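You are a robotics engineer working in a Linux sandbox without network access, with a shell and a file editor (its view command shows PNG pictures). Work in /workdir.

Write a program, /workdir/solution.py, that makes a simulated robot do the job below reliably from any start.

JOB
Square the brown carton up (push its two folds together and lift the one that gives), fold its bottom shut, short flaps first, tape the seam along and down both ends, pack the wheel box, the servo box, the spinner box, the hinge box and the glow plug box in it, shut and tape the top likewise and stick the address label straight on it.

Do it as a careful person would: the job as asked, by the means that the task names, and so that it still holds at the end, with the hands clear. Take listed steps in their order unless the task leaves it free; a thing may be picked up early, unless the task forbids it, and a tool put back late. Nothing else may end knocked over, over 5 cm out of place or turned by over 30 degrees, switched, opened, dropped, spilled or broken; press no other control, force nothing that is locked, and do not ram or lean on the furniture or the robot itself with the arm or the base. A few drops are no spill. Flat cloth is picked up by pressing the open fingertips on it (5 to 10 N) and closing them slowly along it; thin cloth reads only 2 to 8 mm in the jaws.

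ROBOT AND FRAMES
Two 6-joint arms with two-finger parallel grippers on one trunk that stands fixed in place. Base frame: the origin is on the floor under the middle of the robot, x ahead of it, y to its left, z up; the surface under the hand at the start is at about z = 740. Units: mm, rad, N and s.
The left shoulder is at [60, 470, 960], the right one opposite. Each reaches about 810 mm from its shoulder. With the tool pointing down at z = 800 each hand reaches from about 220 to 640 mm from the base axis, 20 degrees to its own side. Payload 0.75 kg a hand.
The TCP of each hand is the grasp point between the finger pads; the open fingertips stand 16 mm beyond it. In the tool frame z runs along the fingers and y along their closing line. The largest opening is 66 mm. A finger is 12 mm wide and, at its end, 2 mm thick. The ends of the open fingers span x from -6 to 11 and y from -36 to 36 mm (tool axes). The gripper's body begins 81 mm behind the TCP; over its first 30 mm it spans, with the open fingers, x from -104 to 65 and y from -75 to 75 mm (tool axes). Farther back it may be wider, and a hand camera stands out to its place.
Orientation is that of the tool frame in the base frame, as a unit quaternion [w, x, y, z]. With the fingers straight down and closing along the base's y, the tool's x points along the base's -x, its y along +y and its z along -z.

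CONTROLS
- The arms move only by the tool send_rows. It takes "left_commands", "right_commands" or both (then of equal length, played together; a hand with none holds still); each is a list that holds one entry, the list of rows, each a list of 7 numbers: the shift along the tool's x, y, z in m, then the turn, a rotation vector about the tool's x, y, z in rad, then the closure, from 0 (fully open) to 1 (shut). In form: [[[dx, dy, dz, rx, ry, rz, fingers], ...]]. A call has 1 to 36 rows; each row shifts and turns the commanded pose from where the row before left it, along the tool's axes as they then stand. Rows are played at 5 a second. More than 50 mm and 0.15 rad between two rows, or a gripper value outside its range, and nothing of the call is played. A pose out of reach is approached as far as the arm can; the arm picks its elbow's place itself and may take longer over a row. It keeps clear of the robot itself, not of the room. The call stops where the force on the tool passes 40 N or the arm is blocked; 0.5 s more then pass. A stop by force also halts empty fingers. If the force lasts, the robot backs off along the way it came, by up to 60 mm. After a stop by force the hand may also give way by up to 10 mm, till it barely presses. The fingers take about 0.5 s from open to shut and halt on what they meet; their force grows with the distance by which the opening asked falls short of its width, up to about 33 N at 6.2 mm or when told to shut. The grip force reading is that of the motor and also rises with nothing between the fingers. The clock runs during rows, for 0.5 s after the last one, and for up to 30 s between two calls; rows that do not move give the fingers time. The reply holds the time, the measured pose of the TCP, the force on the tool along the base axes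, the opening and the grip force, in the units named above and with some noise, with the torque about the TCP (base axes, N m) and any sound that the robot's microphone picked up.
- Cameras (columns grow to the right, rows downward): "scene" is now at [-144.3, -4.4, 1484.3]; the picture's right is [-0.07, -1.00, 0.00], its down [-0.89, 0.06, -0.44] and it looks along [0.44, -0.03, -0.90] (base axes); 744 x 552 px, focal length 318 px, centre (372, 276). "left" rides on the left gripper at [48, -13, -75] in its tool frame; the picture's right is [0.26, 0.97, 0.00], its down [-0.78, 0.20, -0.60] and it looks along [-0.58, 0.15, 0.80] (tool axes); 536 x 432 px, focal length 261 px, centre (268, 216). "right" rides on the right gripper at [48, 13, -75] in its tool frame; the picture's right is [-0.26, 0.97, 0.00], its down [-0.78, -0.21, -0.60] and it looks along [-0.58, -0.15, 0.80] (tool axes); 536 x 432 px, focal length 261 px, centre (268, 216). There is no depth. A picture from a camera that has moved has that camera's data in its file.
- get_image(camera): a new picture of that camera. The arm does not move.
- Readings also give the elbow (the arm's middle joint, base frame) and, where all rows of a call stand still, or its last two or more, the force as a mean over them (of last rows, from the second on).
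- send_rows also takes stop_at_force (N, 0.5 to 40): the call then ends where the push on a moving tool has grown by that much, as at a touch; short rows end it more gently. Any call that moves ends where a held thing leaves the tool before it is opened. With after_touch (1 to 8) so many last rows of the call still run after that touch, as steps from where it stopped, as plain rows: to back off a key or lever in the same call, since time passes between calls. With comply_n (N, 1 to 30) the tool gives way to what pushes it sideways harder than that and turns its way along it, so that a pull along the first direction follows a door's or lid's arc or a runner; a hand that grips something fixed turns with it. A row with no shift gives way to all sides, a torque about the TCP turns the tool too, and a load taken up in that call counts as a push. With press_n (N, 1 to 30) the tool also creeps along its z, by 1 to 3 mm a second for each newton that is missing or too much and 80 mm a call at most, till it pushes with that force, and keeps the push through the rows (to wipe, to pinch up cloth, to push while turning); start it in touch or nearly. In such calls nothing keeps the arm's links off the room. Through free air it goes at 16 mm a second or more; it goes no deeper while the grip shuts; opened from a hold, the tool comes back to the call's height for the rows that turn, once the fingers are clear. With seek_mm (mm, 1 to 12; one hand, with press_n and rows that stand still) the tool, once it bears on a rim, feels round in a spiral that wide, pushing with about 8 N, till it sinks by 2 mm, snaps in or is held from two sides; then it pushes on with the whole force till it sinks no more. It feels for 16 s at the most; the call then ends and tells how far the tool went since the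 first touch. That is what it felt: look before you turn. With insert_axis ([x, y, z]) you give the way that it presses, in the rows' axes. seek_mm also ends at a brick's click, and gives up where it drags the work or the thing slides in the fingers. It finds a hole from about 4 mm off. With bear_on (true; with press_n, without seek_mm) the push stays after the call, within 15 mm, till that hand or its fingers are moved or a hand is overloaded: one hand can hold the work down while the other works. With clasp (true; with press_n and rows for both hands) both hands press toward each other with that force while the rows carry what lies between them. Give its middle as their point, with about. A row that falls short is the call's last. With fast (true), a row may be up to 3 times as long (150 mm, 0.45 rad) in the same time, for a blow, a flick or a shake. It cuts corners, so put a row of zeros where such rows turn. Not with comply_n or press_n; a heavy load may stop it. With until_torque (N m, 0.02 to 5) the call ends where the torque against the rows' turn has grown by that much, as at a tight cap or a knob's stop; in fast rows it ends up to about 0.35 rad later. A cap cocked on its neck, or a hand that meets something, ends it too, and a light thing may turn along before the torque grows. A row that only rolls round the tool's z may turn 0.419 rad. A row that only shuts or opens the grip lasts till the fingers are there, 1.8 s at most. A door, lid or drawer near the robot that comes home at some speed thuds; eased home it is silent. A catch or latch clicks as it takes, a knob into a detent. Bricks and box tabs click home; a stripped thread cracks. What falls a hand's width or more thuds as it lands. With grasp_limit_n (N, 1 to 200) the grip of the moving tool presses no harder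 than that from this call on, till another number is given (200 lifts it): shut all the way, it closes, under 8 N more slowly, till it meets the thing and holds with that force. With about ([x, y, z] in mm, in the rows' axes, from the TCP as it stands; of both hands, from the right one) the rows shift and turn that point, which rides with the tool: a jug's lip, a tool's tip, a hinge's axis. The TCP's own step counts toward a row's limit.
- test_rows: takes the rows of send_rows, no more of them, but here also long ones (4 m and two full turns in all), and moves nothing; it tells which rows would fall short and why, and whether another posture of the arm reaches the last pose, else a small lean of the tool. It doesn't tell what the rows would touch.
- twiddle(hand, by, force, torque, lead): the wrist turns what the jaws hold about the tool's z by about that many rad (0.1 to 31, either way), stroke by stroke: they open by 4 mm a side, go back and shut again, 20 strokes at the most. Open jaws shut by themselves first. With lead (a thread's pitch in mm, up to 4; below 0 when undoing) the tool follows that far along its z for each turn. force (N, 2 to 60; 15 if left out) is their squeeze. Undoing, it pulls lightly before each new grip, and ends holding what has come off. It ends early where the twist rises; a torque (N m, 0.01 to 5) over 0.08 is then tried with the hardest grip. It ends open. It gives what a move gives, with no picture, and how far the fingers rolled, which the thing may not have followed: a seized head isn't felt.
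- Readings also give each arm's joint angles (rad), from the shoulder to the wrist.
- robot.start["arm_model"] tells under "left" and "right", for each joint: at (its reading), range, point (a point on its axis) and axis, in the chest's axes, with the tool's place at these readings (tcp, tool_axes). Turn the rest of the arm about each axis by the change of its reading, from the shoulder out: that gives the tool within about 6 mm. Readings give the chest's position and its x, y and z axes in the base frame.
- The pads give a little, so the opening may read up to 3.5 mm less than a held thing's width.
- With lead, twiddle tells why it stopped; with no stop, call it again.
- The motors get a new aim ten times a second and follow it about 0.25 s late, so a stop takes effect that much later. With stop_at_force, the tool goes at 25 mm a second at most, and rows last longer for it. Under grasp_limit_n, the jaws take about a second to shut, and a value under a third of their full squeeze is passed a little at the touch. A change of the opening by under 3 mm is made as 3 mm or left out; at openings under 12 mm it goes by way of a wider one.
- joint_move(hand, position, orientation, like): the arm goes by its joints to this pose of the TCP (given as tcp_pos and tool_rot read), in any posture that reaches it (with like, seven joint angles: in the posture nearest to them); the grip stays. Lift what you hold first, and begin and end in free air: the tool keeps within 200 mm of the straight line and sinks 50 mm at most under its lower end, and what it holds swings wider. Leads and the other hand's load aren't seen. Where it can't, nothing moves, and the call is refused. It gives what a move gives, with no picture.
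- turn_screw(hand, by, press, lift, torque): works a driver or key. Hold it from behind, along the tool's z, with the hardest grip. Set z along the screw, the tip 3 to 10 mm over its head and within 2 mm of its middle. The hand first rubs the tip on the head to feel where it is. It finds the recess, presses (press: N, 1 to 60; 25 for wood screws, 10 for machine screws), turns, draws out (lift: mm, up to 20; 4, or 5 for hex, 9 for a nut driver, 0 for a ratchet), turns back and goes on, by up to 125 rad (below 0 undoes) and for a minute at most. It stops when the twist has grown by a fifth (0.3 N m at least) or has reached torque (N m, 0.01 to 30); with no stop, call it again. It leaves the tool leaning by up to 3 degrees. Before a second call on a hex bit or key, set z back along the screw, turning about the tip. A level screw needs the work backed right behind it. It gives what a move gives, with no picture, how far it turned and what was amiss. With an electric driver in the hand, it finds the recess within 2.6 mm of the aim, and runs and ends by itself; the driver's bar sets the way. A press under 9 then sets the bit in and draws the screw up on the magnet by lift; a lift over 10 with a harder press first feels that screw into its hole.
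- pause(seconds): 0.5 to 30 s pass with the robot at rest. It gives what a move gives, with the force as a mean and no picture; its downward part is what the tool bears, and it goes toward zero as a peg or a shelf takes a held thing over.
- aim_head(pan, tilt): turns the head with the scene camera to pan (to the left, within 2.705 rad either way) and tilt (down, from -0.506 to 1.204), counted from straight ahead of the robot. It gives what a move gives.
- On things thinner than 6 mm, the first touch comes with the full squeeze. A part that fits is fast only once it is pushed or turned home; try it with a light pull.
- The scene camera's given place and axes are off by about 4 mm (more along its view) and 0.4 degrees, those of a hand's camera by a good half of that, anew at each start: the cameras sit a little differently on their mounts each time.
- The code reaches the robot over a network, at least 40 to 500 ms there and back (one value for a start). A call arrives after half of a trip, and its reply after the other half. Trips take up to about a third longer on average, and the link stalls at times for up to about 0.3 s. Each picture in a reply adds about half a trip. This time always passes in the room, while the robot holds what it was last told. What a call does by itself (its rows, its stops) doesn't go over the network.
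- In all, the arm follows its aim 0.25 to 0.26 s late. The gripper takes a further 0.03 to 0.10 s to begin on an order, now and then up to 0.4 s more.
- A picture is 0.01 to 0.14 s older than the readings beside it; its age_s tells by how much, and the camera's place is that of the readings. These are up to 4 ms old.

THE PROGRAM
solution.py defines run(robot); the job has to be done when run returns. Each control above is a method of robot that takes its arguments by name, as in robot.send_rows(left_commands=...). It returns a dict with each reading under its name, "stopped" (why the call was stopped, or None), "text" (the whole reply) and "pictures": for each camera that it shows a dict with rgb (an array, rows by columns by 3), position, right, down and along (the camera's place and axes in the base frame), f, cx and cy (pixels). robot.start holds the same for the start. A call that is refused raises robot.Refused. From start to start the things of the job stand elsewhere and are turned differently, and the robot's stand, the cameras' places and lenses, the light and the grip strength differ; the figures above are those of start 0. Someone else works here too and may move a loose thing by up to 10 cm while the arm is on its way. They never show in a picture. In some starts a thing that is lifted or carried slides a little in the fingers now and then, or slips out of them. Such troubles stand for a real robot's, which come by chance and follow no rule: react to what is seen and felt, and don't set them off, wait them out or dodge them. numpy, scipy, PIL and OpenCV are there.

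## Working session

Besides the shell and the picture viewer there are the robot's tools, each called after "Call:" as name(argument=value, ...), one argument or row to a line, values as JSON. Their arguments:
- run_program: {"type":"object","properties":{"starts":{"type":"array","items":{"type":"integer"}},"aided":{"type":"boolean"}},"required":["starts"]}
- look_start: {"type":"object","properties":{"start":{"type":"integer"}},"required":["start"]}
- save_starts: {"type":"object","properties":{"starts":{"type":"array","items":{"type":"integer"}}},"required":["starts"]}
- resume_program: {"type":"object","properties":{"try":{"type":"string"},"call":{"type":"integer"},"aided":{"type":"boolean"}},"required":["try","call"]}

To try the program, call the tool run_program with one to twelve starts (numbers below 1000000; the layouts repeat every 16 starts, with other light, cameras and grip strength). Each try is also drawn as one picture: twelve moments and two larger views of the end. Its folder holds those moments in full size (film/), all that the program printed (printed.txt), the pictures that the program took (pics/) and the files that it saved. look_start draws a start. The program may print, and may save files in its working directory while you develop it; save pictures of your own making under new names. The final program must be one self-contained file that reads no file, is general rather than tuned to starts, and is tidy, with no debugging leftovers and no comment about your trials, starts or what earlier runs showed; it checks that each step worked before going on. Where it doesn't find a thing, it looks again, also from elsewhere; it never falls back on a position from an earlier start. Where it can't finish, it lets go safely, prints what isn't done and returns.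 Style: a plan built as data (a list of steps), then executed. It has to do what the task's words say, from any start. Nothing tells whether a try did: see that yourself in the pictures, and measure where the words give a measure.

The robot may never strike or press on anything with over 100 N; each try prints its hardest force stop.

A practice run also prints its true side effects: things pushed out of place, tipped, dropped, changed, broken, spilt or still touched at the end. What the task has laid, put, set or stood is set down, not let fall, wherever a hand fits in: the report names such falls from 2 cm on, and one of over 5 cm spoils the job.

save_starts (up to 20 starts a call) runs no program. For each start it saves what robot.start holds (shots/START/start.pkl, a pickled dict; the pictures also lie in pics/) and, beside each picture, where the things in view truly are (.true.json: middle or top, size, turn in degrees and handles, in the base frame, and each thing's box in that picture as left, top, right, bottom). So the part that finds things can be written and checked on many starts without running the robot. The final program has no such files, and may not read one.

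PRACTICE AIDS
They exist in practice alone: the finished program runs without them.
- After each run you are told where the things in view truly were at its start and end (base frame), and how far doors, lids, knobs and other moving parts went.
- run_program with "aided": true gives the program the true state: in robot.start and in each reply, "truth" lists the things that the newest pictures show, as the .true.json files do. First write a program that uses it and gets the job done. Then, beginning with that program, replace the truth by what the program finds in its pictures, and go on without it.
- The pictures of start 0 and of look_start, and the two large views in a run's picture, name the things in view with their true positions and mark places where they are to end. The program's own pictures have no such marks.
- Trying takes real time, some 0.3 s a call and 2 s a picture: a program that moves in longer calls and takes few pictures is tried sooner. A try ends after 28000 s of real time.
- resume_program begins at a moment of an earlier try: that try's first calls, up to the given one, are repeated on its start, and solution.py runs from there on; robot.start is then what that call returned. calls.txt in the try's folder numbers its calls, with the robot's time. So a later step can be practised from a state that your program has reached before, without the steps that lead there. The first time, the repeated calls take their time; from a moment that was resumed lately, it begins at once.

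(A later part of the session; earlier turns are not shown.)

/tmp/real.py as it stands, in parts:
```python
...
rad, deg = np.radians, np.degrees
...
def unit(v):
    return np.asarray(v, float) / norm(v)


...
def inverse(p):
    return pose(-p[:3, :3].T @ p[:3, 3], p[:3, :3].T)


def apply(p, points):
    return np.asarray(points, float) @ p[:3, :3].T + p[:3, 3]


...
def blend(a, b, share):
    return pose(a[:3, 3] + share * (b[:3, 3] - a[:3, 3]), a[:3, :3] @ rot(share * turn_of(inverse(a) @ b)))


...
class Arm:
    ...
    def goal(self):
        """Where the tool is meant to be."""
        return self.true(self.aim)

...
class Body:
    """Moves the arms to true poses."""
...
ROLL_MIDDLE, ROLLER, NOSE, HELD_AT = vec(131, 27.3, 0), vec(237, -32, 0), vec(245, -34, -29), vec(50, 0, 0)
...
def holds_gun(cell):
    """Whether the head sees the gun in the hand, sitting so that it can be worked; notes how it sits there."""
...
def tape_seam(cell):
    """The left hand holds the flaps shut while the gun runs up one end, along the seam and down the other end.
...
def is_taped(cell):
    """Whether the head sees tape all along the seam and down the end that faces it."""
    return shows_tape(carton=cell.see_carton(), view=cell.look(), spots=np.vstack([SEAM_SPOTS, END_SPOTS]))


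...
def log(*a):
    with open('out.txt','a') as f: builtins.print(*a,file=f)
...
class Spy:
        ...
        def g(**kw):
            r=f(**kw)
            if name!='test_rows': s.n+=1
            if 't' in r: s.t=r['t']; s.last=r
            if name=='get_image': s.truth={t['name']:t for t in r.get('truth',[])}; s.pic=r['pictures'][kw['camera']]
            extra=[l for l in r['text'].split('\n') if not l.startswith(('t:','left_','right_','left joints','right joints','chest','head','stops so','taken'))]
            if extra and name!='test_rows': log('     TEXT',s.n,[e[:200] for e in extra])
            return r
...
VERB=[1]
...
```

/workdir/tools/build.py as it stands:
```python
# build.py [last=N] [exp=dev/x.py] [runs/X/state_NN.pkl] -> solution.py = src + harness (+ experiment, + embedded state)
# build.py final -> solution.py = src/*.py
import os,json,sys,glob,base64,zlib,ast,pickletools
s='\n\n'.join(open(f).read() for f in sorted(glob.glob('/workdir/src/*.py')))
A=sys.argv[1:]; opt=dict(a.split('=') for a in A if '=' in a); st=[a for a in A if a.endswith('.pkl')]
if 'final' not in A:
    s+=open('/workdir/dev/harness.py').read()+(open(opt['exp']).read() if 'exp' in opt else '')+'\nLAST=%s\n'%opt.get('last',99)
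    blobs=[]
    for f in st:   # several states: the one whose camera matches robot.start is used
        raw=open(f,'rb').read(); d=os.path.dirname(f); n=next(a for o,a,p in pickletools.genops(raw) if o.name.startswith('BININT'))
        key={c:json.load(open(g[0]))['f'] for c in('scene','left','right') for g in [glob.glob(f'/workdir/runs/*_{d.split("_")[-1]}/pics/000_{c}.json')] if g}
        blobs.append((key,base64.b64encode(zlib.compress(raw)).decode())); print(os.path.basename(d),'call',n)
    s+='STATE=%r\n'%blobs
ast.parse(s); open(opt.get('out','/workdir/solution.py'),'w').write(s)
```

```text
truly, parts that move: brown carton back wall turns from 90 (shut) to 0 (open) degrees: 178 at the start, 155.8 to 178 on the way, 177.2 at the end; brown carton back bottom flap turns from 90 (shut) to 0 (open) degrees: 0 at the start, 0 to 0 on the way, 0 at the end; brown carton front bottom flap turns from 90 (shut) to 0 (open) degrees: 0 at the start, 0 to 0 on the way, 0 at the end; brown carton left wall turns from 90 (shut) to 0 (open) degrees: 2 at the start, 2 to 24.2 on the way, 2.8 at the end; brown carton left bottom flap turns from 90 (shut) to 0 (open) degrees: 0 at the start, 0 to 0 on the way, 0 at the end; brown carton back top flap turns from 90 (shut) to 0 (open) degrees: 0 at the start, 0 to 0 on the way, 0 at the end; brown carton front top flap turns from 90 (shut) to 0 (open) degrees: 0 at the start, 0 to 0 on the way, 0 at the end; brown carton left top flap turns from 90 (shut) to 0 (open) degrees: 0 at the start, 0 to 0 on the way, 0 at the end

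start 58: the program ran to its end; ended at 144 s after 88 calls; force stops 1, the hardest at 40 N; side effects: none; picture: runs/088_start58/film.png
truly, at the start (base frame, mm): brown carton middle [516.0, -38.0, 742.0], turned -87.0 degrees; wheel box middle [396.0, 140.0, 753.0], turned 118.0 degrees; brown carton inside top [472.0, -41.0, 818.0], turned -87.0 degrees; servo box middle [444.0, 253.0, 755.0], turned -134.0 degrees; spinner box middle [536.0, 239.0, 760.0], turned 52.0 degrees; hinge box middle [637.0, 283.0, 750.0], turned 144.0 degrees; glow plug box middle [529.0, 126.0, 751.0], turned 36.0 degrees; address label middle [607.0, -408.0, 815.0], turned -101.0 degrees; brown carton left bottom flap middle [429.0, -8.0, 748.0], turned to 0.0 degrees (shut 90.0, open 0.0); brown carton front bottom flap middle [427.0, -44.0, 742.0], turned to 0.0 degrees (shut 90.0, open 0.0); brown carton back bottom flap middle [436.0, -193.0, 751.0], turned to 0.0 degrees (shut 90.0, open 0.0); brown carton left wall middle [514.0, -3.0, 748.0], turned to 2.0 degrees (shut 90.0, open 0.0); brown carton back wall middle [525.0, -188.0, 751.0], turned to 178.0 degrees (shut 90.0, open 0.0); brown carton left top flap middle [599.0, 2.0, 748.0], turned to 0.0 degrees (shut 90.0, open 0.0); brown carton front top flap middle [605.0, -33.0, 742.0], turned to 0.0 degrees (shut 90.0, open 0.0)
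truly, at the end (base frame, mm): wheel box middle [390.0, 350.0, 753.0], turned 144.0 degrees; brown carton inside top [478.0, -87.0, 818.0], turned -87.0 degrees; servo box middle [453.0, 416.0, 755.0], turned -113.0 degrees; spinner box middle [536.0, 239.0, 760.0], turned 52.0 degrees; hinge box middle [637.0, 283.0, 750.0], turned 144.0 degrees; glow plug box middle [500.0, 329.0, 751.0], turned 56.0 degrees; address label middle [607.0, -408.0, 815.0], turned -101.0 degrees; brown carton back bottom flap middle [441.0, -239.0, 753.0], turned to -0.0 degrees (shut 90.0, open 0.0); brown carton back wall middle [530.0, -235.0, 753.0], turned to 177.3 degrees (shut 90.0, open 0.0); label feeder middle [633.0, -413.0, 777.0], turned -101.0 degrees; blue tape gun middle [567.0, -560.0, 769.0], turned -2.0 degrees
truly, parts that move: brown carton left bottom flap turns from 90 (shut) to 0 (open) degrees: 0 at the start, 0 to 0 on the way, -0 at the end; brown carton front bottom flap turns from 90 (shut) to 0 (open) degrees: 0 at the start, 0 to 0.4 on the way, 0.4 at the end; brown carton back bottom flap turns from 90 (shut) to 0 (open) degrees: 0 at the start, 0 to 0 on the way, -0 at the end; brown carton left wall turns from 90 (shut) to 0 (open) degrees: 2 at the start, 2 to 26.8 on the way, 2.7 at the end; brown carton back wall turns from 90 (shut) to 0 (open) degrees: 178 at the start, 153.2 to 178 on the way, 177.3 at the end; brown carton left top flap turns from 90 (shut) to 0 (open) degrees: 0 at the start, 0 to 0 on the way, 0 at the end; brown carton front top flap turns from 90 (shut) to 0 (open) degrees: 0 at the start, 0 to 0 on the way, 0 at the end; brown carton back top flap turns from 90 (shut) to 0 (open) degrees: 0 at the start, -1.3 to 0 on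 the way, -1.3 at the end

start 60: the program ran to its end; ended at 579 s after 240 calls; force stops 0; side effects: none; picture: runs/088_start60/film.png
truly, at the start (base frame, mm): brown carton middle [473.0, 3.0, 742.0], turned -93.0 degrees; wheel box middle [507.0, 196.0, 753.0], turned -73.0 degrees; brown carton inside top [428.0, 5.0, 818.0], turned -93.0 degrees; servo box middle [511.0, 380.0, 755.0], turned 103.0 degrees; spinner box middle [401.0, 241.0, 760.0], turned -103.0 degrees; hinge box middle [705.0, 275.0, 750.0], turned -126.0 degrees; glow plug box middle [503.0, 285.0, 751.0], turned -10.0 degrees; address label middle [671.0, -352.0, 815.0], turned -91.0 degrees; brown carton left bottom flap middle [390.0, 43.0, 748.0], turned to 0.0 degrees (shut 90.0, open 0.0); brown carton back bottom flap middle [375.0, -141.0, 751.0], turned to 0.0 degrees (shut 90.0, open 0.0); brown carton left wall middle [475.0, 38.0, 748.0], turned to 2.0 degrees (shut 90.0, open 0.0); brown carton front bottom flap middle [384.0, 8.0, 742.0], turned to 0.0 degrees (shut 90.0, open 0.0); brown carton back wall middle [463.0, -147.0, 751.0], turned to 178.0 degrees (shut 90.0, open 0.0); brown carton left top flap middle [559.0, 33.0, 748.0], turned to 0.0 degrees (shut 90.0, open 0.0); brown carton front top flap middle [561.0, -3.0, 742.0], turned to 0.0 degrees (shut 90.0, open 0.0); brown carton back top flap middle [552.0, -152.0, 751.0], turned to 0.0 degrees (shut 90.0, open 0.0)
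truly, at the end (base frame, mm): brown carton middle [503.0, 53.0, 792.0], turned -112.0 degrees; wheel box middle [429.0, 150.0, 760.0], turned 156.0 degrees; brown carton inside top [432.0, 82.0, 748.0], turned -112.0 degrees; servo box middle [398.0, 98.0, 759.0], turned -21.0 degrees; spinner box middle [467.0, 77.0, 764.0], turned -21.0 degrees; hinge box middle [758.0, 314.0, 750.0], turned -147.0 degrees; glow plug box middle [503.0, 285.0, 751.0], turned -10.0 degrees; address label middle [671.0, -352.0, 815.0], turned -91.0 degrees; brown carton left top flap middle [473.0, 184.0, 877.0], turned to -0.1 degrees (shut 90.0, open 0.0); brown carton back top flap middle [335.0, 117.0, 870.0], turned to -44.0 degrees (shut 90.0, open 0.0); brown carton left wall middle [473.0, 184.0, 792.0], turned to 88.6 degrees (shut 90.0, open 0.0); blue tape gun middle [571.0, -524.0, 769.0], turned -3.0 degrees; brown carton back wall middle [359.0, 107.0, 792.0], turned to 91.4 degrees (shut 90.0, open 0.0); brown carton right top flap middle [390.0, -24.0, 877.0], turned to -0.0 degrees (shut 90.0, open 0.0)
truly, parts that move: brown carton left bottom flap turns from 90 (shut) to 0 (open) degrees: 0 at the start, 0 to 155.2 on the way, 90 at the end; brown carton back bottom flap turns from 90 (shut) to 0 (open) degrees: 0 at the start, -6.7 to 90.4 on the way, 90.2 at the end; brown carton left wall turns from 90 (shut) to 0 (open) degrees: 2 at the start, 2 to 133.6 on the way, 88.6 at the end; brown carton front bottom flap turns from 90 (shut) to 0 (open) degrees: 0 at the start, -1.4 to 90.4 on the way, 90.3 at the end; brown carton back wall turns from 90 (shut) to 0 (open) degrees: 178 at the start, 46.4 to 178 on the way, 91.4 at the end; brown carton left top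 flap turns from 90 (shut) to 0 (open) degrees: 0 at the start, -0.1 to 0 on the way, -0.1 at the end; brown carton front top flap turns from 90 (shut) to 0 (open) degrees: 0 at the start, -40.3 to 2.1 on the way, -40.2 at the end; brown carton back top flap turns from 90 (shut) to 0 (open) degrees: 0 at the start, -44.2 to 3.4 on the way, -44 at the end

start 62: the program ran to its end; ended at 473 s after 209 calls; force stops 0; side effects: none; picture: runs/088_start62/film.png
truly, at the start (base frame, mm): brown carton middle [450.0, 113.0, 742.0], turned -76.0 degrees; wheel box middle [656.0, 260.0, 753.0], turned -4.0 degrees; brown carton inside top [406.0, 102.0, 818.0], turned -76.0 degrees; servo box middle [417.0, 490.0, 755.0], turned -84.0 degrees; spinner box middle [635.0, 359.0, 760.0], turned -164.0 degrees; hinge box middle [528.0, 392.0, 750.0], turned 118.0 degrees; glow plug box middle [485.0, 292.0, 751.0], turned -8.0 degrees; address label middle [654.0, -303.0, 815.0], turned -93.0 degrees; brown carton back bottom flap middle [400.0, -54.0, 751.0], turned to 0.0 degrees (shut 90.0, open 0.0); brown carton front bottom flap middle [364.0, 92.0, 742.0], turned to 0.0 degrees (shut 90.0, open 0.0); brown carton back wall middle [486.0, -32.0, 751.0], turned to 178.0 degrees (shut 90.0, open 0.0); brown carton left bottom flap middle [359.0, 127.0, 748.0], turned to 0.0 degrees (shut 90.0, open 0.0); brown carton left wall middle [441.0, 147.0, 748.0], turned to 2.0 degrees (shut 90.0, open 0.0); brown carton back top flap middle [572.0, -10.0, 751.0], turned to 0.0 degrees (shut 90.0, open 0.0); brown carton left top flap middle [523.0, 168.0, 748.0], turned to 0.0 degrees (shut 90.0, open 0.0); brown carton front top flap middle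 [536.0, 135.0, 742.0], turned to 0.0 degrees (shut 90.0, open 0.0)
truly, at the end (base frame, mm): brown carton middle [389.0, -154.0, 866.0], turned -29.0 degrees; wheel box middle [656.0, 260.0, 753.0], turned -4.0 degrees; brown carton inside top [427.0, -87.0, 911.0], turned -29.0 degrees; servo box middle [417.0, 490.0, 755.0], turned -84.0 degrees; spinner box middle [635.0, 359.0, 760.0], turned -164.0 degrees; hinge box middle [528.0, 392.0, 750.0], turned 118.0 degrees; glow plug box middle [485.0, 292.0, 751.0], turned -8.0 degrees; address label middle [654.0, -303.0, 815.0], turned -93.0 degrees; brown carton front bottom flap middle [408.0, -120.0, 917.0], turned to 90.3 degrees (shut 90.0, open 0.0); brown carton left bottom flap middle [365.0, -53.0, 911.0], turned to 92.7 degrees (shut 90.0, open 0.0); brown carton front top flap middle [390.0, -153.0, 778.0], turned to 1.4 degrees (shut 90.0, open 0.0); brown carton back bottom flap middle [452.0, -56.0, 917.0], turned to 90.3 degrees (shut 90.0, open 0.0); blue tape gun middle [572.0, -479.0, 769.0], turned 2.0 degrees; brown carton left wall middle [332.0, -33.0, 866.0], turned to 87.4 degrees (shut 90.0, open 0.0)
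truly, parts that move: brown carton back bottom flap turns from 90 (shut) to 0 (open) degrees: 0 at the start, -5.4 to 90.3 on the way, 90.3 at the end; brown carton front bottom flap turns from 90 (shut) to 0 (open) degrees: 0 at the start, 0 to 90.4 on the way, 90.3 at the end; brown carton back wall turns from 90 (shut) to 0 (open) degrees: 178 at the start, 45 to 178 on the way, 92.6 at the end; brown carton left bottom flap turns from 90 (shut) to 0 (open) degrees: 0 at the start, 0 to 155.1 on the way, 92.7 at the end; brown carton left wall turns from 90 (shut) to 0 (open) degrees: 2 at the start, 2 to 135 on the way, 87.4 at the end; brown carton back top flap turns from 90 (shut) to 0 (open) degrees: 0 at the start, 0 to 3.3 on the way, 1.7 at the end; brown carton left top flap turns from 90 (shut) to 0 (open) degrees: 0 at the start, 0 to 0 on the way, 0 at the end; brown carton front top flap turns from 90 (shut) to 0 (open) degrees: 0 at the start, 0 to 2.1 on the way, 1.4 at the end

start 63: the program ran to its end; ended at 730 s after 326 calls; force stops 0; side effects: none; picture: runs/088_start63/film.png
truly, at the start (base frame, mm): brown carton middle [470.0, 90.0, 742.0], turned -90.0 degrees; wheel box middle [593.0, 424.0, 753.0], turned 85.0 degrees; servo box middle [423.0, 299.0, 755.0], turned -132.0 degrees; spinner box middle [333.0, 334.0, 760.0], turned -58.0 degrees; hinge box middle [342.0, 470.0, 750.0], turned 83.0 degrees; glow plug box middle [435.0, 464.0, 751.0], turned 82.0 degrees; address label middle [605.0, -275.0, 815.0], turned -90.0 degrees; brown carton back bottom flap middle [381.0, -60.0, 751.0], turned to 0.0 degrees (shut 90.0, open 0.0); brown carton front bottom flap middle [381.0, 90.0, 742.0],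 turned to 0.0 degrees (shut 90.0, open 0.0); brown carton left bottom flap middle [385.0, 125.0, 748.0], turned to 0.0 degrees (shut 90.0, open 0.0); brown carton back wall middle [470.0, -60.0, 751.0], turned to 178.0 degrees (shut 90.0, open 0.0); brown carton left wall middle [470.0, 125.0, 748.0], turned to 2.0 degrees (shut 90.0, open 0.0); brown carton back top flap middle [559.0, -60.0, 751.0], turned to 0.0 degrees (shut 90.0, open 0.0); brown carton front top flap middle [559.0, 90.0, 742.0], turned to 0.0 degrees (shut 90.0, open 0.0); brown carton left top flap middle [555.0, 125.0, 748.0], turned to 0.0 degrees (shut 90.0, open 0.0); carton leaflet middle [677.0, 35.0, 885.0], turned -90.0 degrees
truly, at the end (base frame, mm): brown carton middle [424.0, -33.0, 792.0], turned -35.0 degrees; address label middle [362.0, -124.0, 845.0], turned 55.0 degrees; blue tape gun middle [508.0, -427.0, 769.0], turned 2.0 degrees; brown carton back top flap middle [361.0, -130.0, 843.0], turned to 90.3 degrees (shut 90.0, open 0.0); brown carton right top flap middle [441.0, -140.0, 836.0], turned to 94.6 degrees (shut 90.0, open 0.0); brown carton back wall middle [339.0, -161.0, 792.0], turned to 92.0 degrees (shut 90.0, open 0.0); brown carton right wall middle [473.0, -162.0, 792.0], turned to 88.0 degrees (shut 90.0, open 0.0); brown carton front top flap middle [402.0, -64.0, 843.0], turned to 90.3 degrees (shut 90.0, open 0.0); brown carton left top flap middle [322.0, -53.0, 839.0], turned to 90.8 degrees (shut 90.0, open 0.0)
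truly, parts that move: brown carton back bottom flap turns from 90 (shut) to 0 (open) degrees: 0 at the start, -6.6 to 90.4 on the way, 90 at the end; brown carton front bottom flap turns from 90 (shut) to 0 (open) degrees: 0 at the start, -1.4 to 90.4 on the way, 90 at the end; brown carton left bottom flap turns from 90 (shut) to 0 (open) degrees: 0 at the start, 0 to 153.1 on the way, 89.9 at the end; brown carton back wall turns from 90 (shut) to 0 (open) degrees: 178 at the start, 45 to 178 on the way, 92 at the end; brown carton left wall turns from 90 (shut) to 0 (open) degrees: 2 at the start, 2 to 135 on the way, 88 at the end; brown carton back top flap turns from 90 (shut) to 0 (open) degrees: 0 at the start, -44.8 to 90.5 on the way, 90.3 at the end; brown carton front top flap turns from 90 (shut) to 0 (open) degrees: 0 at the start, -45.4 to 90.4 on the way, 90.3 at the end; brown carton left top flap turns from 90 (shut) to 0 (open) degrees: 0 at the start, -0.2 to 149.1 on the way, 90.8 at the end

start 57: the program ran to its end; ended at 517 s after 219 calls; force stops 0; side effects: none; picture: runs/088_start57/film.png
truly, at the start (base frame, mm): brown carton middle [376.0, 44.0, 742.0], turned -91.0 degrees; wheel box middle [358.0, 232.0, 753.0], turned -45.0 degrees; brown carton inside top [331.0, 45.0, 818.0], turned -91.0 degrees; servo box middle [308.0, 387.0, 755.0], turned 1.0 degrees; spinner box middle [459.0, 314.0, 760.0], turned 55.0 degrees; hinge box middle [395.0, 455.0, 750.0], turned 179.0 degrees; glow plug box middle [613.0, 402.0, 751.0], turned 18.0 degrees; address label middle [553.0, -310.0, 815.0], turned -89.0 degrees; brown carton front bottom flap middle [287.0, 46.0, 742.0], turned to 0.0 degrees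 (shut 90.0, open 0.0); brown carton left bottom flap middle [292.0, 81.0, 748.0], turned to 0.0 degrees (shut 90.0, open 0.0); brown carton back bottom flap middle [284.0, -104.0, 751.0], turned to 0.0 degrees (shut 90.0, open 0.0); brown carton left wall middle [376.0, 79.0, 748.0], turned to 2.0 degrees (shut 90.0, open 0.0); brown carton back wall middle [373.0, -106.0, 751.0], turned to 178.0 degrees (shut 90.0, open 0.0); brown carton left top flap middle [461.0, 77.0, 748.0], turned to 0.0 degrees (shut 90.0, open 0.0); brown carton front top flap middle [465.0, 42.0, 742.0], turned to 0.0 degrees (shut 90.0, open 0.0); brown carton back top flap middle [461.0, -108.0, 751.0], turned to 0.0 degrees (shut 90.0, open 0.0)
truly, at the end (base frame, mm): brown carton middle [339.0, -165.0, 866.0], turned -33.0 degrees; wheel box middle [555.0, 274.0, 753.0], turned -29.0 degrees; brown carton inside top [381.0, -100.0, 911.0], turned -33.0 degrees; servo box middle [308.0, 387.0, 755.0], turned 1.0 degrees; spinner box middle [459.0, 314.0, 760.0], turned 55.0 degrees; hinge box middle [395.0, 455.0, 750.0], turned 179.0 degrees; glow plug box middle [613.0, 402.0, 751.0], turned 18.0 degrees; address label middle [553.0, -310.0, 815.0], turned -89.0 degrees; brown carton front bottom flap middle [360.0, -132.0, 917.0], turned to 90.3 degrees (shut 90.0, open 0.0); brown carton right bottom flap middle [444.0, -140.0, 911.0], turned to 92.9 degrees (shut 90.0, open 0.0); brown carton right wall middle [476.0, -161.0, 866.0], turned to 89.0 degrees (shut 90.0, open 0.0); blue tape gun middle [485.0, -507.0, 769.0], turned 13.0 degrees; brown carton back bottom flap middle [404.0, -69.0, 917.0], turned to 90.4 degrees (shut 90.0, open 0.0); brown carton left bottom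 flap middle [320.0, -61.0, 912.0], turned to 91.9 degrees (shut 90.0, open 0.0); brown carton front top flap middle [340.0, -164.0, 778.0], turned to 0.5 degrees (shut 90.0, open 0.0); label feeder middle [579.0, -309.0, 777.0], turned -89.0 degrees
truly, parts that move: brown carton front bottom flap turns from 90 (shut) to 0 (open) degrees: 0 at the start, -1.4 to 90.4 on the way, 90.3 at the end; brown carton left bottom flap turns from 90 (shut) to 0 (open) degrees: 0 at the start, 0 to 153.6 on the way, 91.9 at the end; brown carton back bottom flap turns from 90 (shut) to 0 (open) degrees: 0 at the start, -5.5 to 90.5 on the way, 90.4 at the end; brown carton left wall turns from 90 (shut) to 0 (open) degrees: 2 at the start, 2 to 135 on the way, 89 at the end; brown carton back wall turns from 90 (shut) to 0 (open) degrees: 178 at the start, 45 to 178 on the way, 91.1 at the end; brown carton left top flap turns from 90 (shut) to 0 (open) degrees: 0 at the start, 0 to 0 on the way, 0 at the end; brown carton front top flap turns from 90 (shut) to 0 (open) degrees: 0 at the start, 0 to 2.1 on the way, 0.5 at the end; brown carton back top flap turns from 90 (shut) to 0 (open) degrees: 0 at the start, 0 to 1.1 on the way, 1.1 at the end
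```

```bash
cd /workdir; W=200 tools/over 88
```

```text
## 088_start48
 [7 take the tape] gun (([ -2.4, 0.9, -34.7]), ([-0. , 8.3, -0. ]))
 [8 tape the bottom] tape [216 219 217 216 214 214 216 215 216 216 214 184 190 182 179]
 [9 put the tape] gun (([ 0.6, -3.2, -0.7]), ([-0. , 0.8, -0. ]))
 [10 make sure of] tape [136 141 135 134]
 [21 take the tape] gun (([-1.5, 2.4, -2.7]), ([-0. , -1.5, -0. ]))
 [22 tape the top] tape [220 216 218 217 217 214 215 215 212 209 209 189 187 180 178]
 [23 put the tape] gun (([ -0.5, -3.6, -21.8]), ([-0. , 7.6, 0. ]))
 [24 make sure of] tape [132 130 133 150]
 [25 take the label] held 0.39725293094637687 -0.6545887683713754 1.1215135380528263 1.0
 [26 stick it on] on 0.2003809469356863 33.884774988136634 -0.24687188712345953 1.0
 [27 take the hands]END 341 707s
 [27 take the hands] TROUBLE a move was cut short: stopped in row 12 (left hand): the arm was blocked (arm near the robot's body); the commanded pose is now the measured one
## 088_start49
 [7 take the tape] TROUBLE a move was cut short: stopped in row 10 (right hand): the held thing left the tool; the commanded pose is now the measured one
 [7 take the tape] CHECK FAILED take the tape gun for the bottom
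 [7 take the tape] gun (([ -0.5, 0.2, -17.6]), ([0. , 4.9, 0. ]))
 [8 tape the bottom] tape [ 0 0 218 217 215 215 215 217 217 217 217 206 204 200 201]
 [9 put the tape] gun (([ 1.7, -5.1, -11. ]), ([0. , 4.1, 0. ]))
 [10 make sure of] tape [140 149 157 168]
 [21 take the tape] gun (([ 0.7, -3.2, -20. ]), ([-0. , 6.6, -0. ]))
 [22 tape the top] tape [217 218 216 220 217 215 215 217 219 215 216 191 166 122 111]
 [22 tape the top] CHECK FAILED tape the top
 [22 tape the top] gun (([ 2. , -5.6, -12.5]), ([-0. , 4.7, -0. ]))
 [22 tape the top] tape [ 0 211 214 216 214 216 212 215 217 218 217 196 167 119 108]
 [22 tape the top] CHECK FAILED tape the top
 [22 tape the top] gun (([ 2.2, -2.4, -2. ]), ([ 0. , 1.3, -0. ]))
 [22 tape the top] tape [224 216 215 216 217 219 218 218 216 216 217 197 163 119 113]
 [22 tape the top] CHECK FAILED tape the top
 [22 tape the top]GAVE UP tape the top it has not worked
## 088_start51
 [7 take the tape] gun (([ -0.2, -0.5, -19. ]), ([ 0. , 2.9, -0. ]))
 [8 tape the bottom] tape [224 219 214 214 214 218 219 212 212 218 216 212 202 198 204]
 [9 put the tape] gun (([ 0.5, -3.2, 0.2]), ([ 0. , 0.6, -0. ]))
 [10 make sure of] tape [138 138 137 140]
 [15 pack the spinner] TROUBLE the fingers have missed the spinner box
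 [15 pack the spinner] CHECK FAILED pack the spinner box
 [21 take the tape] gun (([ -1. , 0.1, -23. ]), ([-0. , 4.9, -0. ]))
 [22 tape the top] tape [213 219 214 221 216 220 217 224 217 213 223 210 204 201 205]
 [23 put the tape] gun (([ 0.7, -2.6, -3.8]), ([-0. , 1.9, -0. ]))
 [24 make sure of] tape [153 157 168 180]
 [25 take the label] held 0.4381787122773642 -1.9295164688437603 0.8450283746404013 1.0
 [26 stick it on] on -0.4869950208494487 33.33563375772633 -0.13608854056701825 1.0
 [27 take the hands]END 331 717s
## 088_start52
 [7 take the tape] gun (([-1.8, 2.6, 4.1]), ([-0. , -1.6, 0. ]))
 [8 tape the bottom] tape [ 0 0 214 215 213 211 214 212 214 213 214 208 206 205 206]
 [9 put the tape] gun (([-0.3, -1.1, 0.2]), ([-0. , 0.3, -0. ]))
 [10 make sure of] tape [157 154 154 157]
 [16 pack the hinge] TROUBLE the fingers have missed the hinge box
 [16 pack the hinge] CHECK FAILED pack the hinge box
 [16 pack the hinge] TROUBLE the fingers have missed the hinge box
 [16 pack the hinge] CHECK FAILED pack the hinge box
 [16 pack the hinge] TROUBLE the fingers have missed the hinge box
 [16 pack the hinge] CHECK FAILED pack the hinge box
 [16 pack the hinge]GAVE UP pack the hinge box the fingers have missed the hinge box
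## 088_start53
 [7 take the tape] gun (([-1. , 2.5, -2.1]), ([ 0. , -1.5, -0. ]))
 [8 tape the bottom] tape [ 0 0 0 215 214 215 212 215 214 214 217 208 204 202 201]
 [9 put the tape] gun (([ 0.8, -3.4, -0.8]), ([0. , 0.9, 0. ]))
 [10 make sure of] tape [138 135 144 155]
 [21 take the tape] gun (([-0.8, 3.4, 0. ]), ([-0. , -1.1, 0. ]))
 [22 tape the top] tape [220 215 216 215 219 217 215 216 217 217 215 195 196 195 192]
 [23 put the tape] gun (([ 0.4, -1.7, -2.1]), ([-0. , 1.1, -0. ]))
 [24 make sure of] tape [139 141 147 157]
 [25 take the label] held -2.9059639773441304 -1.0220981205425945 -0.19616088765251238 1.0
 [26 stick it on] on 0.8303446931190654 35.16269413617947 0.44691588162456625 1.0
 [27 take the hands]END 329 698s
## 088_start54
 [5 fold the short] CHECK FAILED fold the short bottom flaps
 [7 take the tape] gun (([ -3.6, 4. , -25.8]), ([0. , 6.2, 0. ]))
 [8 tape the bottom] tape [220 219 217 213 218 218 214 214 213 218 217 206 205 205 198]
 [9 put the tape] gun (([-0.4, -1.6, 0.6]), ([-0., -0., 0.]))
 [10 make sure of] tape [136 131 122 134]
 [16 pack the hinge] TROUBLE the fingers have missed the hinge box
 [16 pack the hinge] CHECK FAILED pack the hinge box
 [16 pack the hinge] TROUBLE no way is found for the carrying aside
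 [16 pack the hinge] CHECK FAILED pack the hinge box
 [16 pack the hinge] TROUBLE no way is found for the carrying aside
 [16 pack the hinge] CHECK FAILED pack the hinge box
 [16 pack the hinge]GAVE UP pack the hinge box no way is found for the carrying aside
## 088_start56
 [3 square the carton] TROUBLE a move was cut short: stopped in row 8 (left hand): the force on the tool passed its limit at 45 N (the readings are from after the stop); the commanded pose is now the 
 [3 square the carton] CHECK FAILED square the carton up
 [3 square the carton] TROUBLE a move was cut short: stopped in row 13 (left hand): the force on the tool passed its limit at 54 N (the readings are from after the stop); the commanded pose is now the
 [3 square the carton] CHECK FAILED square the carton up
 [3 square the carton] TROUBLE a move was cut short: stopped in row 8 (left hand): the force on the tool passed its limit at 40 N (the readings are from after the stop); the commanded pose is now the 
 [3 square the carton] CHECK FAILED square the carton up
 [3 square the carton]GAVE UP square the carton up a move was cut short: stopped in row 8 (left hand): the force on the tool passed its limit at 40 N (the readings are from after the stop); the comman
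## 088_start57
 [7 take the tape] gun (([ -1.1, 1.7, -11.6]), ([-0. , 2.7, 0. ]))
 [8 tape the bottom] tape [223 219 0 0 216 216 214 212 216 216 218 119 100 100 99]
 [8 tape the bottom] CHECK FAILED tape the bottom
 [8 tape the bottom] gun (([ 0.4, -3. , 15.6]), ([ 0. , -3.7, -0. ]))
 [8 tape the bottom] tape [223 217 0 0 215 216 215 214 216 218 219 120 103 99 100]
 [8 tape the bottom] CHECK FAILED tape the bottom
 [8 tape the bottom] gun (([ 0.8, -3.2, 10.4]), ([-0. , -2.6, -0. ]))
 [8 tape the bottom] tape [221 0 0 0 0 216 217 216 214 214 216 114 101 100 100]
 [8 tape the bottom] CHECK FAILED tape the bottom
 [8 tape the bottom]GAVE UP tape the bottom it has not worked
## 088_start58
 [3 square the carton] TROUBLE a move was cut short: stopped in row 17 (left hand): the force on the tool passed its limit at 40 N (the readings are from after the stop); the commanded pose is now the
 [3 square the carton] CHECK FAILED square the carton up
 [3 square the carton] TROUBLE no way is found for the push on the folds
 [3 square the carton] CHECK FAILED square the carton up
 [3 square the carton] TROUBLE no way is found for the push on the folds
 [3 square the carton] CHECK FAILED square the carton up
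 [3 square the carton]GAVE UP square the carton up no way is found for the push on the folds
## 088_start60
 [7 take the tape] gun (([ -2. , 2.8, -17.3]), ([0., 2., 0.]))
 [8 tape the bottom] tape [218 216 0 217 212 216 215 213 213 215 223 209 201 200 200]
 [9 put the tape] gun (([ 0.4, -2.3, -0.3]), ([-0. , 0.9, 0. ]))
 [10 make sure of] tape [150 154 146 147]
 [16 pack the hinge] TROUBLE the fingers have missed the hinge box
 [16 pack the hinge] CHECK FAILED pack the hinge box
 [16 pack the hinge] TROUBLE the fingers have missed the hinge box
 [16 pack the hinge] CHECK FAILED pack the hinge box
 [16 pack the hinge] TROUBLE the fingers have missed the hinge box
 [16 pack the hinge] CHECK FAILED pack the hinge box
 [16 pack the hinge]GAVE UP pack the hinge box the fingers have missed the hinge box
## 088_start62
 [3 square the carton] CHECK FAILED square the carton up
 [7 take the tape] gun (([ -2.4, 3.1, -28.1]), ([0. , 6.6, 0. ]))
 [8 tape the bottom] tape [ 0 0 0 216 215 214 216 214 216 216 215 115 100 100 101]
 [8 tape the bottom] CHECK FAILED tape the bottom
 [8 tape the bottom] gun False
 [8 tape the bottom] gun (([ -5.3, 4.6, -43.7]), ([-0. , 9.9, 0. ]))
 [8 tape the bottom] TROUBLE the tape gun does not sit well in the hand
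 [8 tape the bottom] tape [ 0 0 0 217 216 217 214 215 216 217 217 113 101 100 100]
 [8 tape the bottom] CHECK FAILED tape the bottom
 [8 tape the bottom] gun (([-0.5, 0.7, -0.6]), ([0. , 0.1, 0. ]))
 [8 tape the bottom] gun (([ -1.9, 3.2, -28.3]), ([-0. , 5.3, -0. ]))
 [8 tape the bottom] tape [ 0 0 0 216 216 215 215 215 217 217 214 116 99 98 100]
 [8 tape the bottom] CHECK FAILED tape the bottom
 [8 tape the bottom]GAVE UP tape the bottom it has not worked
## 088_start63
 [7 take the tape] gun (([-1.4, 2. , -9.2]), ([-0. , -0.5, 0. ]))
 [8 tape the bottom] tape [223 211 214 216 212 208 208 208 213 213 215 206 204 203 203]
 [9 put the tape] gun (([-0.3, -1.1, 2.9]), ([-0. , -0.3, 0. ]))
 [10 make sure of] tape [156 156 163 163]
 [15 pack the spinner] TROUBLE the fingers have missed the spinner box
 [15 pack the spinner] CHECK FAILED pack the spinner box
 [21 take the tape] gun (([-1.7, 2.7, -6.1]), ([ 0. , -1.2, -0. ]))
 [22 tape the top] tape [217 215 215 215 211 214 208 211 210 214 215 208 215 215 210]
 [23 put the tape] gun (([-0.1, -1. , -3. ]), ([ 0. , 1.3, -0. ]))
 [24 make sure of] tape [156 156 170 167]
 [25 take the label] held 0.1865485439692205 -1.1329271125746 0.874141239606299 1.0
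 [26 stick it on] on -0.8469675876354383 34.22527971746763 -0.4320601505642952 1.0
 [27 take the hands]END 320 714s
```

```bash
cd /workdir; for a in "57 8" "49 22" "63 8"; do set -- $a; echo "--- $1"; M=1 W=120 tools/brief 88 $1 $2 $2 | awk '/hold_beside/{f=1} f{print} /snap/{if(f)exit}' | grep -v way | sed 's/ l\[.*g[0-9]* r/ r/' | tail -n +3 | head -24; done
```

```text
--- 57
 m 113 274s l[378 -24 914] e[2.8 -2.1 13.2] 1.5 F[1 0 11] w0.0 g24
 TEXT 114 [heard: rip, rip, rip, rip]
 m 115 285s r[133 99 1037] e[-0.8 -0.9 -8.7] 2.2 F[2 -10 -4] w21.7 g33
 m 116 286s r[145 97 1036] e[-1.1 -1 -10.1] 1.9 F[-2 12 -6] w21.7 g33
 m 117 288s r[151 92 1036] e[-2.5 -0.8 -8.6] 1.6 F[-4 12 -5] w21.7 g33
 m 118 289s r[154 89 1036] e[-2.3 -0.4 -6.2] 1.4 F[-4 12 -4] w21.7 g33
 m 119 290s r[157 87 1036] e[-5.7 1 -5.2] 1.5 F[-5 12 -3] w21.7 g33
 m 120 291s r[160 84 1036] e[-8.5 1.1 -3.1] 1.6 F[-6 13 -2] w21.7 g33
 m 121 292s r[164 82 1036] e[-3.3 -0.1 -1.5] 1.0 F[-3 11 -1] w21.7 g33
 m 122 293s r[167 79 1036] e[-1 -1 -2.6] 1.2 F[-2 10 -2] w21.7 g33
 m 123 295s r[170 77 1036] e[-0.4 -1.2 -3] 1.3 F[-3 10 -2] w21.7 g34
 m 124 296s r[173 75 1036] e[-1.5 -0.5 -2.9] 1.3 F[-2 10 -2] w21.7 g33
 m 125 297s r[176 72 1036] e[-1 -0.5 -2.5] 1.3 F[-3 10 -2] w21.7 g33
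 TEXT 126 [heard: rip, rip, rip]
 m 126 304s r[196 50 1097] e[-1.7 -1.4 -8.3] 1.4 F[-1 8 -4] w22.0 g33
 m 127 305s l[378 -24 980] e[2 1.2 -2.9] 0.3 F[0 -1 -3] w0.0 g23
 m 128 308s l[330 420 1080] e[-0.2 -0.7 1.2] 0.5 F[4 -1 2] w0.0 g24
 TEXT 129 [heard: snap]
--- 49
 TEXT 290 [heard: rip, rip, rip, rip, rip]
 m 291 635s r[132 99 969] e[-2.6 -0.3 -10.2] 2.2 F[4 -12 -3] w22.0 g23
 m 292 637s r[143 95 969] e[-2.2 -1.4 -13.7] 2.3 F[-3 13 -6] w22.0 g23
 m 293 638s r[150 91 969] e[-5.9 0.6 -12.2] 2.3 F[-6 14 -6] w22.0 g23
 m 294 639s r[153 88 969] e[-8.9 1.5 -10.7] 2.3 F[-6 13 -6] w22.0 g23
 TEXT 295 [heard: rip]
 m 295 640s r[156 86 969] e[-11.7 2.6 -8.9] 2.5 F[-8 14 -6] w22.0 g23
 TEXT 296 [heard: snap]
--- 63
 m 101 209s l[378 -23 914] e[2.1 -3.2 14.7] 1.4 F[2 -2 13] w0.0 g26
 TEXT 102 [heard: rip, rip, rip, rip]
 m 103 219s r[126 91 1037] e[-2.3 -0.9 -7] 2.3 F[2 -9 -4] w21.8 g33
 m 104 221s r[138 88 1034] e[-2.5 -0 -10.9] 1.9 F[-3 11 -7] w21.8 g33
 m 105 222s r[145 83 1034] e[-2.7 0.4 -10.7] 2.0 F[-3 11 -6] w21.8 g33
 m 106 223s r[148 81 1034] e[-4.8 0.3 -9.2] 2.0 F[-3 11 -5] w21.8 g33
 m 107 224s r[151 78 1034] e[-8.1 1.5 -8] 2.2 F[-5 12 -4] w21.8 g34
 TEXT 108 [heard: rip]
 m 108 224s r[154 76 1034] e[-10.6 2.9 -6.8] 2.6 F[-6 13 -4] w21.8 g33
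 TEXT 109 [heard: rip, snap]
```

```bash
cd /workdir && cat dev/x14.py | head -30; grep -n "== 22\|== 8 " runs/088_start49/out.txt runs/088_start57/out.txt runs/088_start62/out.txt; M=1 W=120 tools/brief 88 49 22 22 | awk '/snap/{n++} n==1{print}' | head -3;  M=1 W=120 tools/brief 88 62 8 8 | awk '/hold_beside/{f=1} f{print} /snap/{if(f)exit}' | grep -v way | tail -n +4 | head -20
```

```text
exec(open('/workdir/dev/xl.py').read()) if 0 else None
def true_roller(cell):
    cell.robot.get_image(camera='scene'); T=cell.robot.truth; g=T.get('blue tape gun'); F=inverse(cell.carton.frame)
    if not g or not g.get('handles'): return 'no truth'
    h,c=apply(F,g['handles'][0]),apply(F,g['centre']); d=unit(c-h); z=unit(Y-d*(d@Y)); y=np.cross(z,d); a=np.arctan2(18.5,95.5)
    gx,gy=np.cos(a)*d-np.sin(a)*y,np.sin(a)*d+np.cos(a)*y
    roller=c+(237-95.5)*gx+(-32-18.5)*gy
    w=T.get('brown carton inside') or {}; k=T.get('brown carton') or {}
    return f"true {roller.round()} lean {deg(np.arctan2(-gx[0],-gx[2])):.0f} cart {apply(F,k['centre']).round() if k else ''}"
END_SPOTS = np.array([(LENGTH / 2 + CARD, 0, LONG_HINGE - depth) for depth in (5, 12, 19, 26, 33, 40, 47, 54)])
def experiment(cell,number):
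    VERB[0]=0; left,right=cell.arms
    def roll(keys, speed=35, off=np.zeros(3), truth=False):
        cell.move({right: [shifted(gun, off) @ right.grasp for gun in strip(cell.carton, keys)]}, speed)
        L=cell.robot.last; g=right.at@inverse(right.grasp); gg=inverse(cell.carton.frame)@g
        log(f"  {keys[-1]} read {apply(gg,ROLLER).round()} lean {deg(np.arctan2(-gg[0,0],-gg[2,0])):.1f} T {(100*g[:3,:3].T@L['right_ft_torque']).round()} w {right.width} g {L['right_grasp_force']}", L.get('heard'), true_roller(cell) if truth else '')
        return 'rip' in L['text'].split('heard:')[-1] and 'heard:' in L['text']
    holding = cell.approach(hold_on_both_flaps)
    cell.move(legs(holding, 1), speed=50)
    cell.carton = with_flaps(cell.carton, LONG, 90)
    cell.move({right: gun_ready(cell.carton) @ right.grasp})
    roll(UP_THE_END[:1], 120); cell.settle(right)
    roll([(-140,5,0),(-134,12,0)],70,truth=True)
    for s in range(-112,-79,4):
        if roll([(s,12,0)]): break
    roll([(s-0,12,0)],truth=True)
    roll([(s+10,52,0)],truth=True)
    roll([(-102,66,0)]+ONTO_THE_TOP[1:],truth=True)
    cell.move({left: shifted(left.goal, vec(0, 20, 60))})
    holding = cell.choose(hold_beside_the_seam)
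runs/088_start49/out.txt:112:== 8 tape the bottom (call 107, 227s, cpu 20)
runs/088_start49/out.txt:321:== 22 tape the top (call 271, 591s, cpu 30)
runs/088_start57/out.txt:96:== 8 tape the bottom (call 94, 234s, cpu 21)
runs/088_start62/out.txt:102:== 8 tape the bottom (call 100, 234s, cpu 24)
 TEXT 296 [heard: snap]
 m 296 645s r[200 48 1029] e[-3.1 1.4 -8.4] 1.2 F[-1 10 -4] w23.0 g23
 m 297 647s l[380 -21 906] e[2.1 1.5 -2.4] 1.1 F[0 -1 -3] w0.0 g16
 TEXT 118 [heard: rip, rip, rip, rip]
 m 119 278s r[160 64 1036] e[2.2 -1.7 2.4] 2.9 F[0 1 -2] w21.6 g24
 m 120 279s r[170 60 1027] e[1.5 -1.4 -1.6] 2.4 F[-1 12 -6] w21.6 g24
 m 121 280s r[177 57 1027] e[-1.9 -0.3 -1.5] 2.6 F[-3 11 -5] w21.8 g24
 m 122 281s r[181 55 1027] e[-3.4 -0.2 -1.5] 3.1 F[-4 12 -5] w21.8 g24
 m 123 282s r[184 53 1027] e[-4.6 0.6 -0.9] 3.1 F[-4 12 -6] w22.1 g24
 m 124 283s r[188 51 1027] e[-5.9 0.4 -1.3] 3.4 F[-5 11 -6] w22.4 g24
 TEXT 125 [heard: snap]
```

```bash
cd /workdir && cat > dev/xr.py <<'EOF'
def true_roller(cell):
    cell.robot.get_image(camera='scene'); T=cell.robot.truth; g=T.get('blue tape gun'); F=inverse(cell.carton.frame)
    cell.robot.k+=1; cv2.imwrite(f'p{cell.robot.k:03d}.png',cell.robot.pic['rgb'][:,:,::-1])
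    if not g or not g.get('handles'): return 'no truth'
    h,c=apply(F,g['handles'][0]),apply(F,g['centre']); d=unit(c-h); z=unit(Y-d*(d@Y)); y=np.cross(z,d); a=np.arctan2(18.5,95.5)
    gx,gy=np.cos(a)*d-np.sin(a)*y,np.sin(a)*d+np.cos(a)*y
    roller=c+(237-95.5)*gx+(-32-18.5)*gy
    W=[apply(F,t['centre']) for n,t in T.items() if n.endswith(' wall') and 'brown' in n]; ends=[w.round().tolist() for w in W if abs(w[0])>80]
    return f"true {roller.round()} lean {deg(np.arctan2(-gx[0],-gx[2])):.0f} ends {ends} p{cell.robot.k}"
def report(cell,tag='',truth=True):
    right=cell.right; L=cell.robot.last; heard=cell.heard; g=right.at@inverse(right.grasp); gg=inverse(cell.carton.frame)@g; go=inverse(cell.carton.frame)@right.goal@inverse(right.grasp)
    log(f"  {tag} goal {apply(go,ROLLER).round()} read {apply(gg,ROLLER).round()} lean {deg(np.arctan2(-gg[0,0],-gg[2,0])):.0f} w {right.width}", heard, true_roller(cell) if truth else '')
_mv=Body.move; ON=[0]
def _m(self,routes,speed=150,widths=None,dwell=0):
    r=routes.get(self.right)
    if not ON[0] or len(routes)>1 or not isinstance(r,list) or not self.right.held: return _mv(self,routes,speed,widths,dwell)
    at=lambda p:apply(inverse(self.carton.frame)@p@inverse(self.right.grasp),ROLLER)
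    if at(r[-1])[0]<85 or at(r[-1])[2]>100: return _mv(self,routes,speed,widths,dwell)
    heard=''
    for p,s in zip(r,np.broadcast_to(speed,len(r))):
        n=int(abs(at(p)[2]-at(self.right.goal)[2])//12)+1 if at(p)[2]<20 else 1; a=self.right.goal
        for k in range(n):
            _mv(self,{self.right:[blend(a,p,(k+1)/n)]},s); heard+=self.heard
            if at(p)[0]>85: report(self)
    self.heard=heard
Body.move=_m
EOF
cat > dev/x15.py <<'EOF'
exec(open('/workdir/dev/xr.py').read()) if 0 else None
EOF
cat dev/xr.py > dev/x15.py; cat >> dev/x15.py <<'EOF'
def experiment(cell,number):
    VERB[0]=0; ON[0]=1; tape_seam(cell); is_taped(cell); holds_gun(cell)
EOF
python3 tools/build.py exp=dev/x15.py runs/088_start49/state_22.pkl runs/088_start57/state_08.pkl runs/088_start62/state_08.pkl
```

```text
088_start49 call 271
088_start57 call 94
088_start62 call 100
```

Call:
resume_program(
  try="088_start57",
  call=94,
  aided=true,
)

```text
start 57: the program ran to its end; ended at 340 s after 73 calls; force stops 0; side effects: sc gun is still touched; picture: runs/089_start57/film.png
truly, at the start (base frame, mm): brown carton middle [376.0, 44.0, 742.0], turned -91.0 degrees; wheel box middle [358.0, 232.0, 753.0], turned -45.0 degrees; brown carton inside top [331.0, 45.0, 818.0], turned -91.0 degrees; servo box middle [308.0, 387.0, 755.0], turned 1.0 degrees; spinner box middle [459.0, 314.0, 760.0], turned 55.0 degrees; hinge box middle [395.0, 455.0, 750.0], turned 179.0 degrees; glow plug box middle [613.0, 402.0, 751.0], turned 18.0 degrees; address label middle [553.0, -310.0, 815.0], turned -89.0 degrees; brown carton front bottom flap middle [287.0, 46.0, 742.0], turned to 0.0 degrees (shut 90.0, open 0.0); brown carton left bottom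 flap middle [292.0, 81.0, 748.0], turned to 0.0 degrees (shut 90.0, open 0.0); brown carton back bottom flap middle [284.0, -104.0, 751.0], turned to 0.0 degrees (shut 90.0, open 0.0); brown carton left wall middle [376.0, 79.0, 748.0], turned to 2.0 degrees (shut 90.0, open 0.0); brown carton back wall middle [373.0, -106.0, 751.0], turned to 178.0 degrees (shut 90.0, open 0.0); brown carton left top flap middle [461.0, 77.0, 748.0], turned to 0.0 degrees (shut 90.0, open 0.0); brown carton front top flap middle [465.0, 42.0, 742.0], turned to 0.0 degrees (shut 90.0, open 0.0); brown carton back top flap middle [461.0, -108.0, 751.0], turned to 0.0 degrees (shut 90.0, open 0.0)
truly, at the end (base frame, mm): brown carton middle [324.0, -158.0, 866.0], turned -38.0 degrees; wheel box middle [555.0, 274.0, 753.0], turned -29.0 degrees; brown carton inside top [372.0, -97.0, 911.0], turned -38.0 degrees; servo box middle [308.0, 387.0, 755.0], turned 1.0 degrees; spinner box middle [459.0, 314.0, 760.0], turned 55.0 degrees; hinge box middle [395.0, 455.0, 750.0], turned 179.0 degrees; glow plug box middle [613.0, 402.0, 751.0], turned 18.0 degrees; address label middle [553.0, -310.0, 815.0], turned -89.0 degrees; blue tape gun middle [531.0, -226.0, 1090.0], turned 143.0 degrees; brown carton back bottom flap middle [398.0, -69.0, 917.0], turned to 90.4 degrees (shut 90.0, open 0.0); brown carton front bottom flap middle [348.0, -128.0, 917.0], turned to 90.3 degrees (shut 90.0, open 0.0); brown carton left bottom flap middle [315.0, -53.0, 912.0], turned to 91.9 degrees (shut 90.0, open 0.0); carton leaflet middle [627.0, -15.0, 885.0], turned -90.0 degrees; label feeder middle [579.0, -309.0, 777.0], turned -89.0 degrees; brown carton left wall middle [285.0, -29.0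, 866.0], turned to 88.9 degrees (shut 90.0, open 0.0); brown carton front top flap middle [325.0, -157.0, 778.0], turned to 1.3 degrees (shut 90.0, open 0.0)
truly, parts that move: brown carton front bottom flap turns from 90 (shut) to 0 (open) degrees: 0 at the start, -1.4 to 90.4 on the way, 90.3 at the end; brown carton left bottom flap turns from 90 (shut) to 0 (open) degrees: 0 at the start, 0 to 153.6 on the way, 91.9 at the end; brown carton back bottom flap turns from 90 (shut) to 0 (open) degrees: 0 at the start, -5.5 to 90.5 on the way, 90.4 at the end; brown carton left wall turns from 90 (shut) to 0 (open) degrees: 2 at the start, 2 to 135 on the way, 88.9 at the end; brown carton back wall turns from 90 (shut) to 0 (open) degrees: 178 at the start, 45 to 178 on the way, 91.1 at the end; brown carton left top flap turns from 90 (shut) to 0 (open) degrees: 0 at the start, 0 to 0 on the way, 0 at the end; brown carton front top flap turns from 90 (shut) to 0 (open) degrees: 0 at the start, -1.6 to 2.2 on the way, 1.3 at the end; brown carton back top flap turns from 90 (shut) to 0 (open) degrees: 0 at the start, 0 to 3.5 on the way, 1.2 at the end
```

Call:
resume_program(
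  try="088_start62",
  call=100,
  aided=true,
)

```text
start 62: the program ran to its end; ended at 315 s after 64 calls; force stops 0; side effects: sc gun is still touched; picture: runs/090_start62/film.png
truly, at the start (base frame, mm): brown carton middle [450.0, 113.0, 742.0], turned -76.0 degrees; wheel box middle [656.0, 260.0, 753.0], turned -4.0 degrees; brown carton inside top [406.0, 102.0, 818.0], turned -76.0 degrees; servo box middle [417.0, 490.0, 755.0], turned -84.0 degrees; spinner box middle [635.0, 359.0, 760.0], turned -164.0 degrees; hinge box middle [528.0, 392.0, 750.0], turned 118.0 degrees; glow plug box middle [485.0, 292.0, 751.0], turned -8.0 degrees; address label middle [654.0, -303.0, 815.0], turned -93.0 degrees; brown carton back bottom flap middle [400.0, -54.0, 751.0], turned to 0.0 degrees (shut 90.0, open 0.0); brown carton front bottom flap middle [364.0, 92.0, 742.0], turned to 0.0 degrees (shut 90.0, open 0.0); brown carton back wall middle [486.0, -32.0, 751.0], turned to 178.0 degrees (shut 90.0, open 0.0); brown carton left bottom flap middle [359.0, 127.0, 748.0], turned to 0.0 degrees (shut 90.0, open 0.0); brown carton left wall middle [441.0, 147.0, 748.0], turned to 2.0 degrees (shut 90.0, open 0.0); brown carton back top flap middle [572.0, -10.0, 751.0], turned to 0.0 degrees (shut 90.0, open 0.0); brown carton left top flap middle [523.0, 168.0, 748.0], turned to 0.0 degrees (shut 90.0, open 0.0); brown carton front top flap middle [536.0, 135.0, 742.0], turned to 0.0 degrees (shut 90.0, open 0.0)
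truly, at the end (base frame, mm): brown carton middle [389.0, -154.0, 866.0], turned -30.0 degrees; wheel box middle [656.0, 260.0, 753.0], turned -4.0 degrees; servo box middle [417.0, 490.0, 755.0], turned -84.0 degrees; spinner box middle [635.0, 359.0, 760.0], turned -164.0 degrees; hinge box middle [528.0, 392.0, 750.0], turned 118.0 degrees; glow plug box middle [485.0, 292.0, 751.0], turned -8.0 degrees; address label middle [654.0, -303.0, 815.0], turned -93.0 degrees; blue tape gun middle [258.0, 12.0, 1043.0], turned -22.0 degrees; brown carton left bottom flap middle [364.0, -54.0, 911.0], turned to 92.7 degrees (shut 90.0, open 0.0); brown carton left wall middle [332.0, -33.0, 866.0], turned to 87.7 degrees (shut 90.0, open 0.0); brown carton front bottom flap middle [407.0, -121.0, 917.0], turned to 90.3 degrees (shut 90.0, open 0.0); brown carton back bottom flap middle [451.0, -57.0, 917.0], turned to 90.3 degrees (shut 90.0, open 0.0); brown carton back wall middle [470.0, -24.0, 866.0], turned to 92.3 degrees (shut 90.0, open 0.0); brown carton left top flap middle [332.0, -33.0, 782.0], turned to 0.0 degrees (shut 90.0, open 0.0); brown carton front top flap middle [389.0, -153.0, 778.0], turned to 1.9 degrees (shut 90.0, open 0.0); brown carton back top flap middle [469.0, -24.0, 778.0], turned to 1.3 degrees (shut 90.0, open 0.0)
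truly, parts that move: brown carton back bottom flap turns from 90 (shut) to 0 (open) degrees: 0 at the start, -5.4 to 90.4 on the way, 90.3 at the end; brown carton front bottom flap turns from 90 (shut) to 0 (open) degrees: 0 at the start, 0 to 90.4 on the way, 90.3 at the end; brown carton back wall turns from 90 (shut) to 0 (open) degrees: 178 at the start, 45 to 178 on the way, 92.3 at the end; brown carton left bottom flap turns from 90 (shut) to 0 (open) degrees: 0 at the start, 0 to 155.1 on the way, 92.7 at the end; brown carton left wall turns from 90 (shut) to 0 (open) degrees: 2 at the start, 2 to 135 on the way, 87.7 at the end; brown carton back top flap turns from 90 (shut) to 0 (open) degrees: 0 at the start, 0 to 5.2 on the way, 1.3 at the end; brown carton left top flap turns from 90 (shut) to 0 (open) degrees: 0 at the start, 0 to 0 on the way, 0 at the end; brown carton front top flap turns from 90 (shut) to 0 (open) degrees: 0 at the start, -2.7 to 10.5 on the way, 1.9 at the end
```

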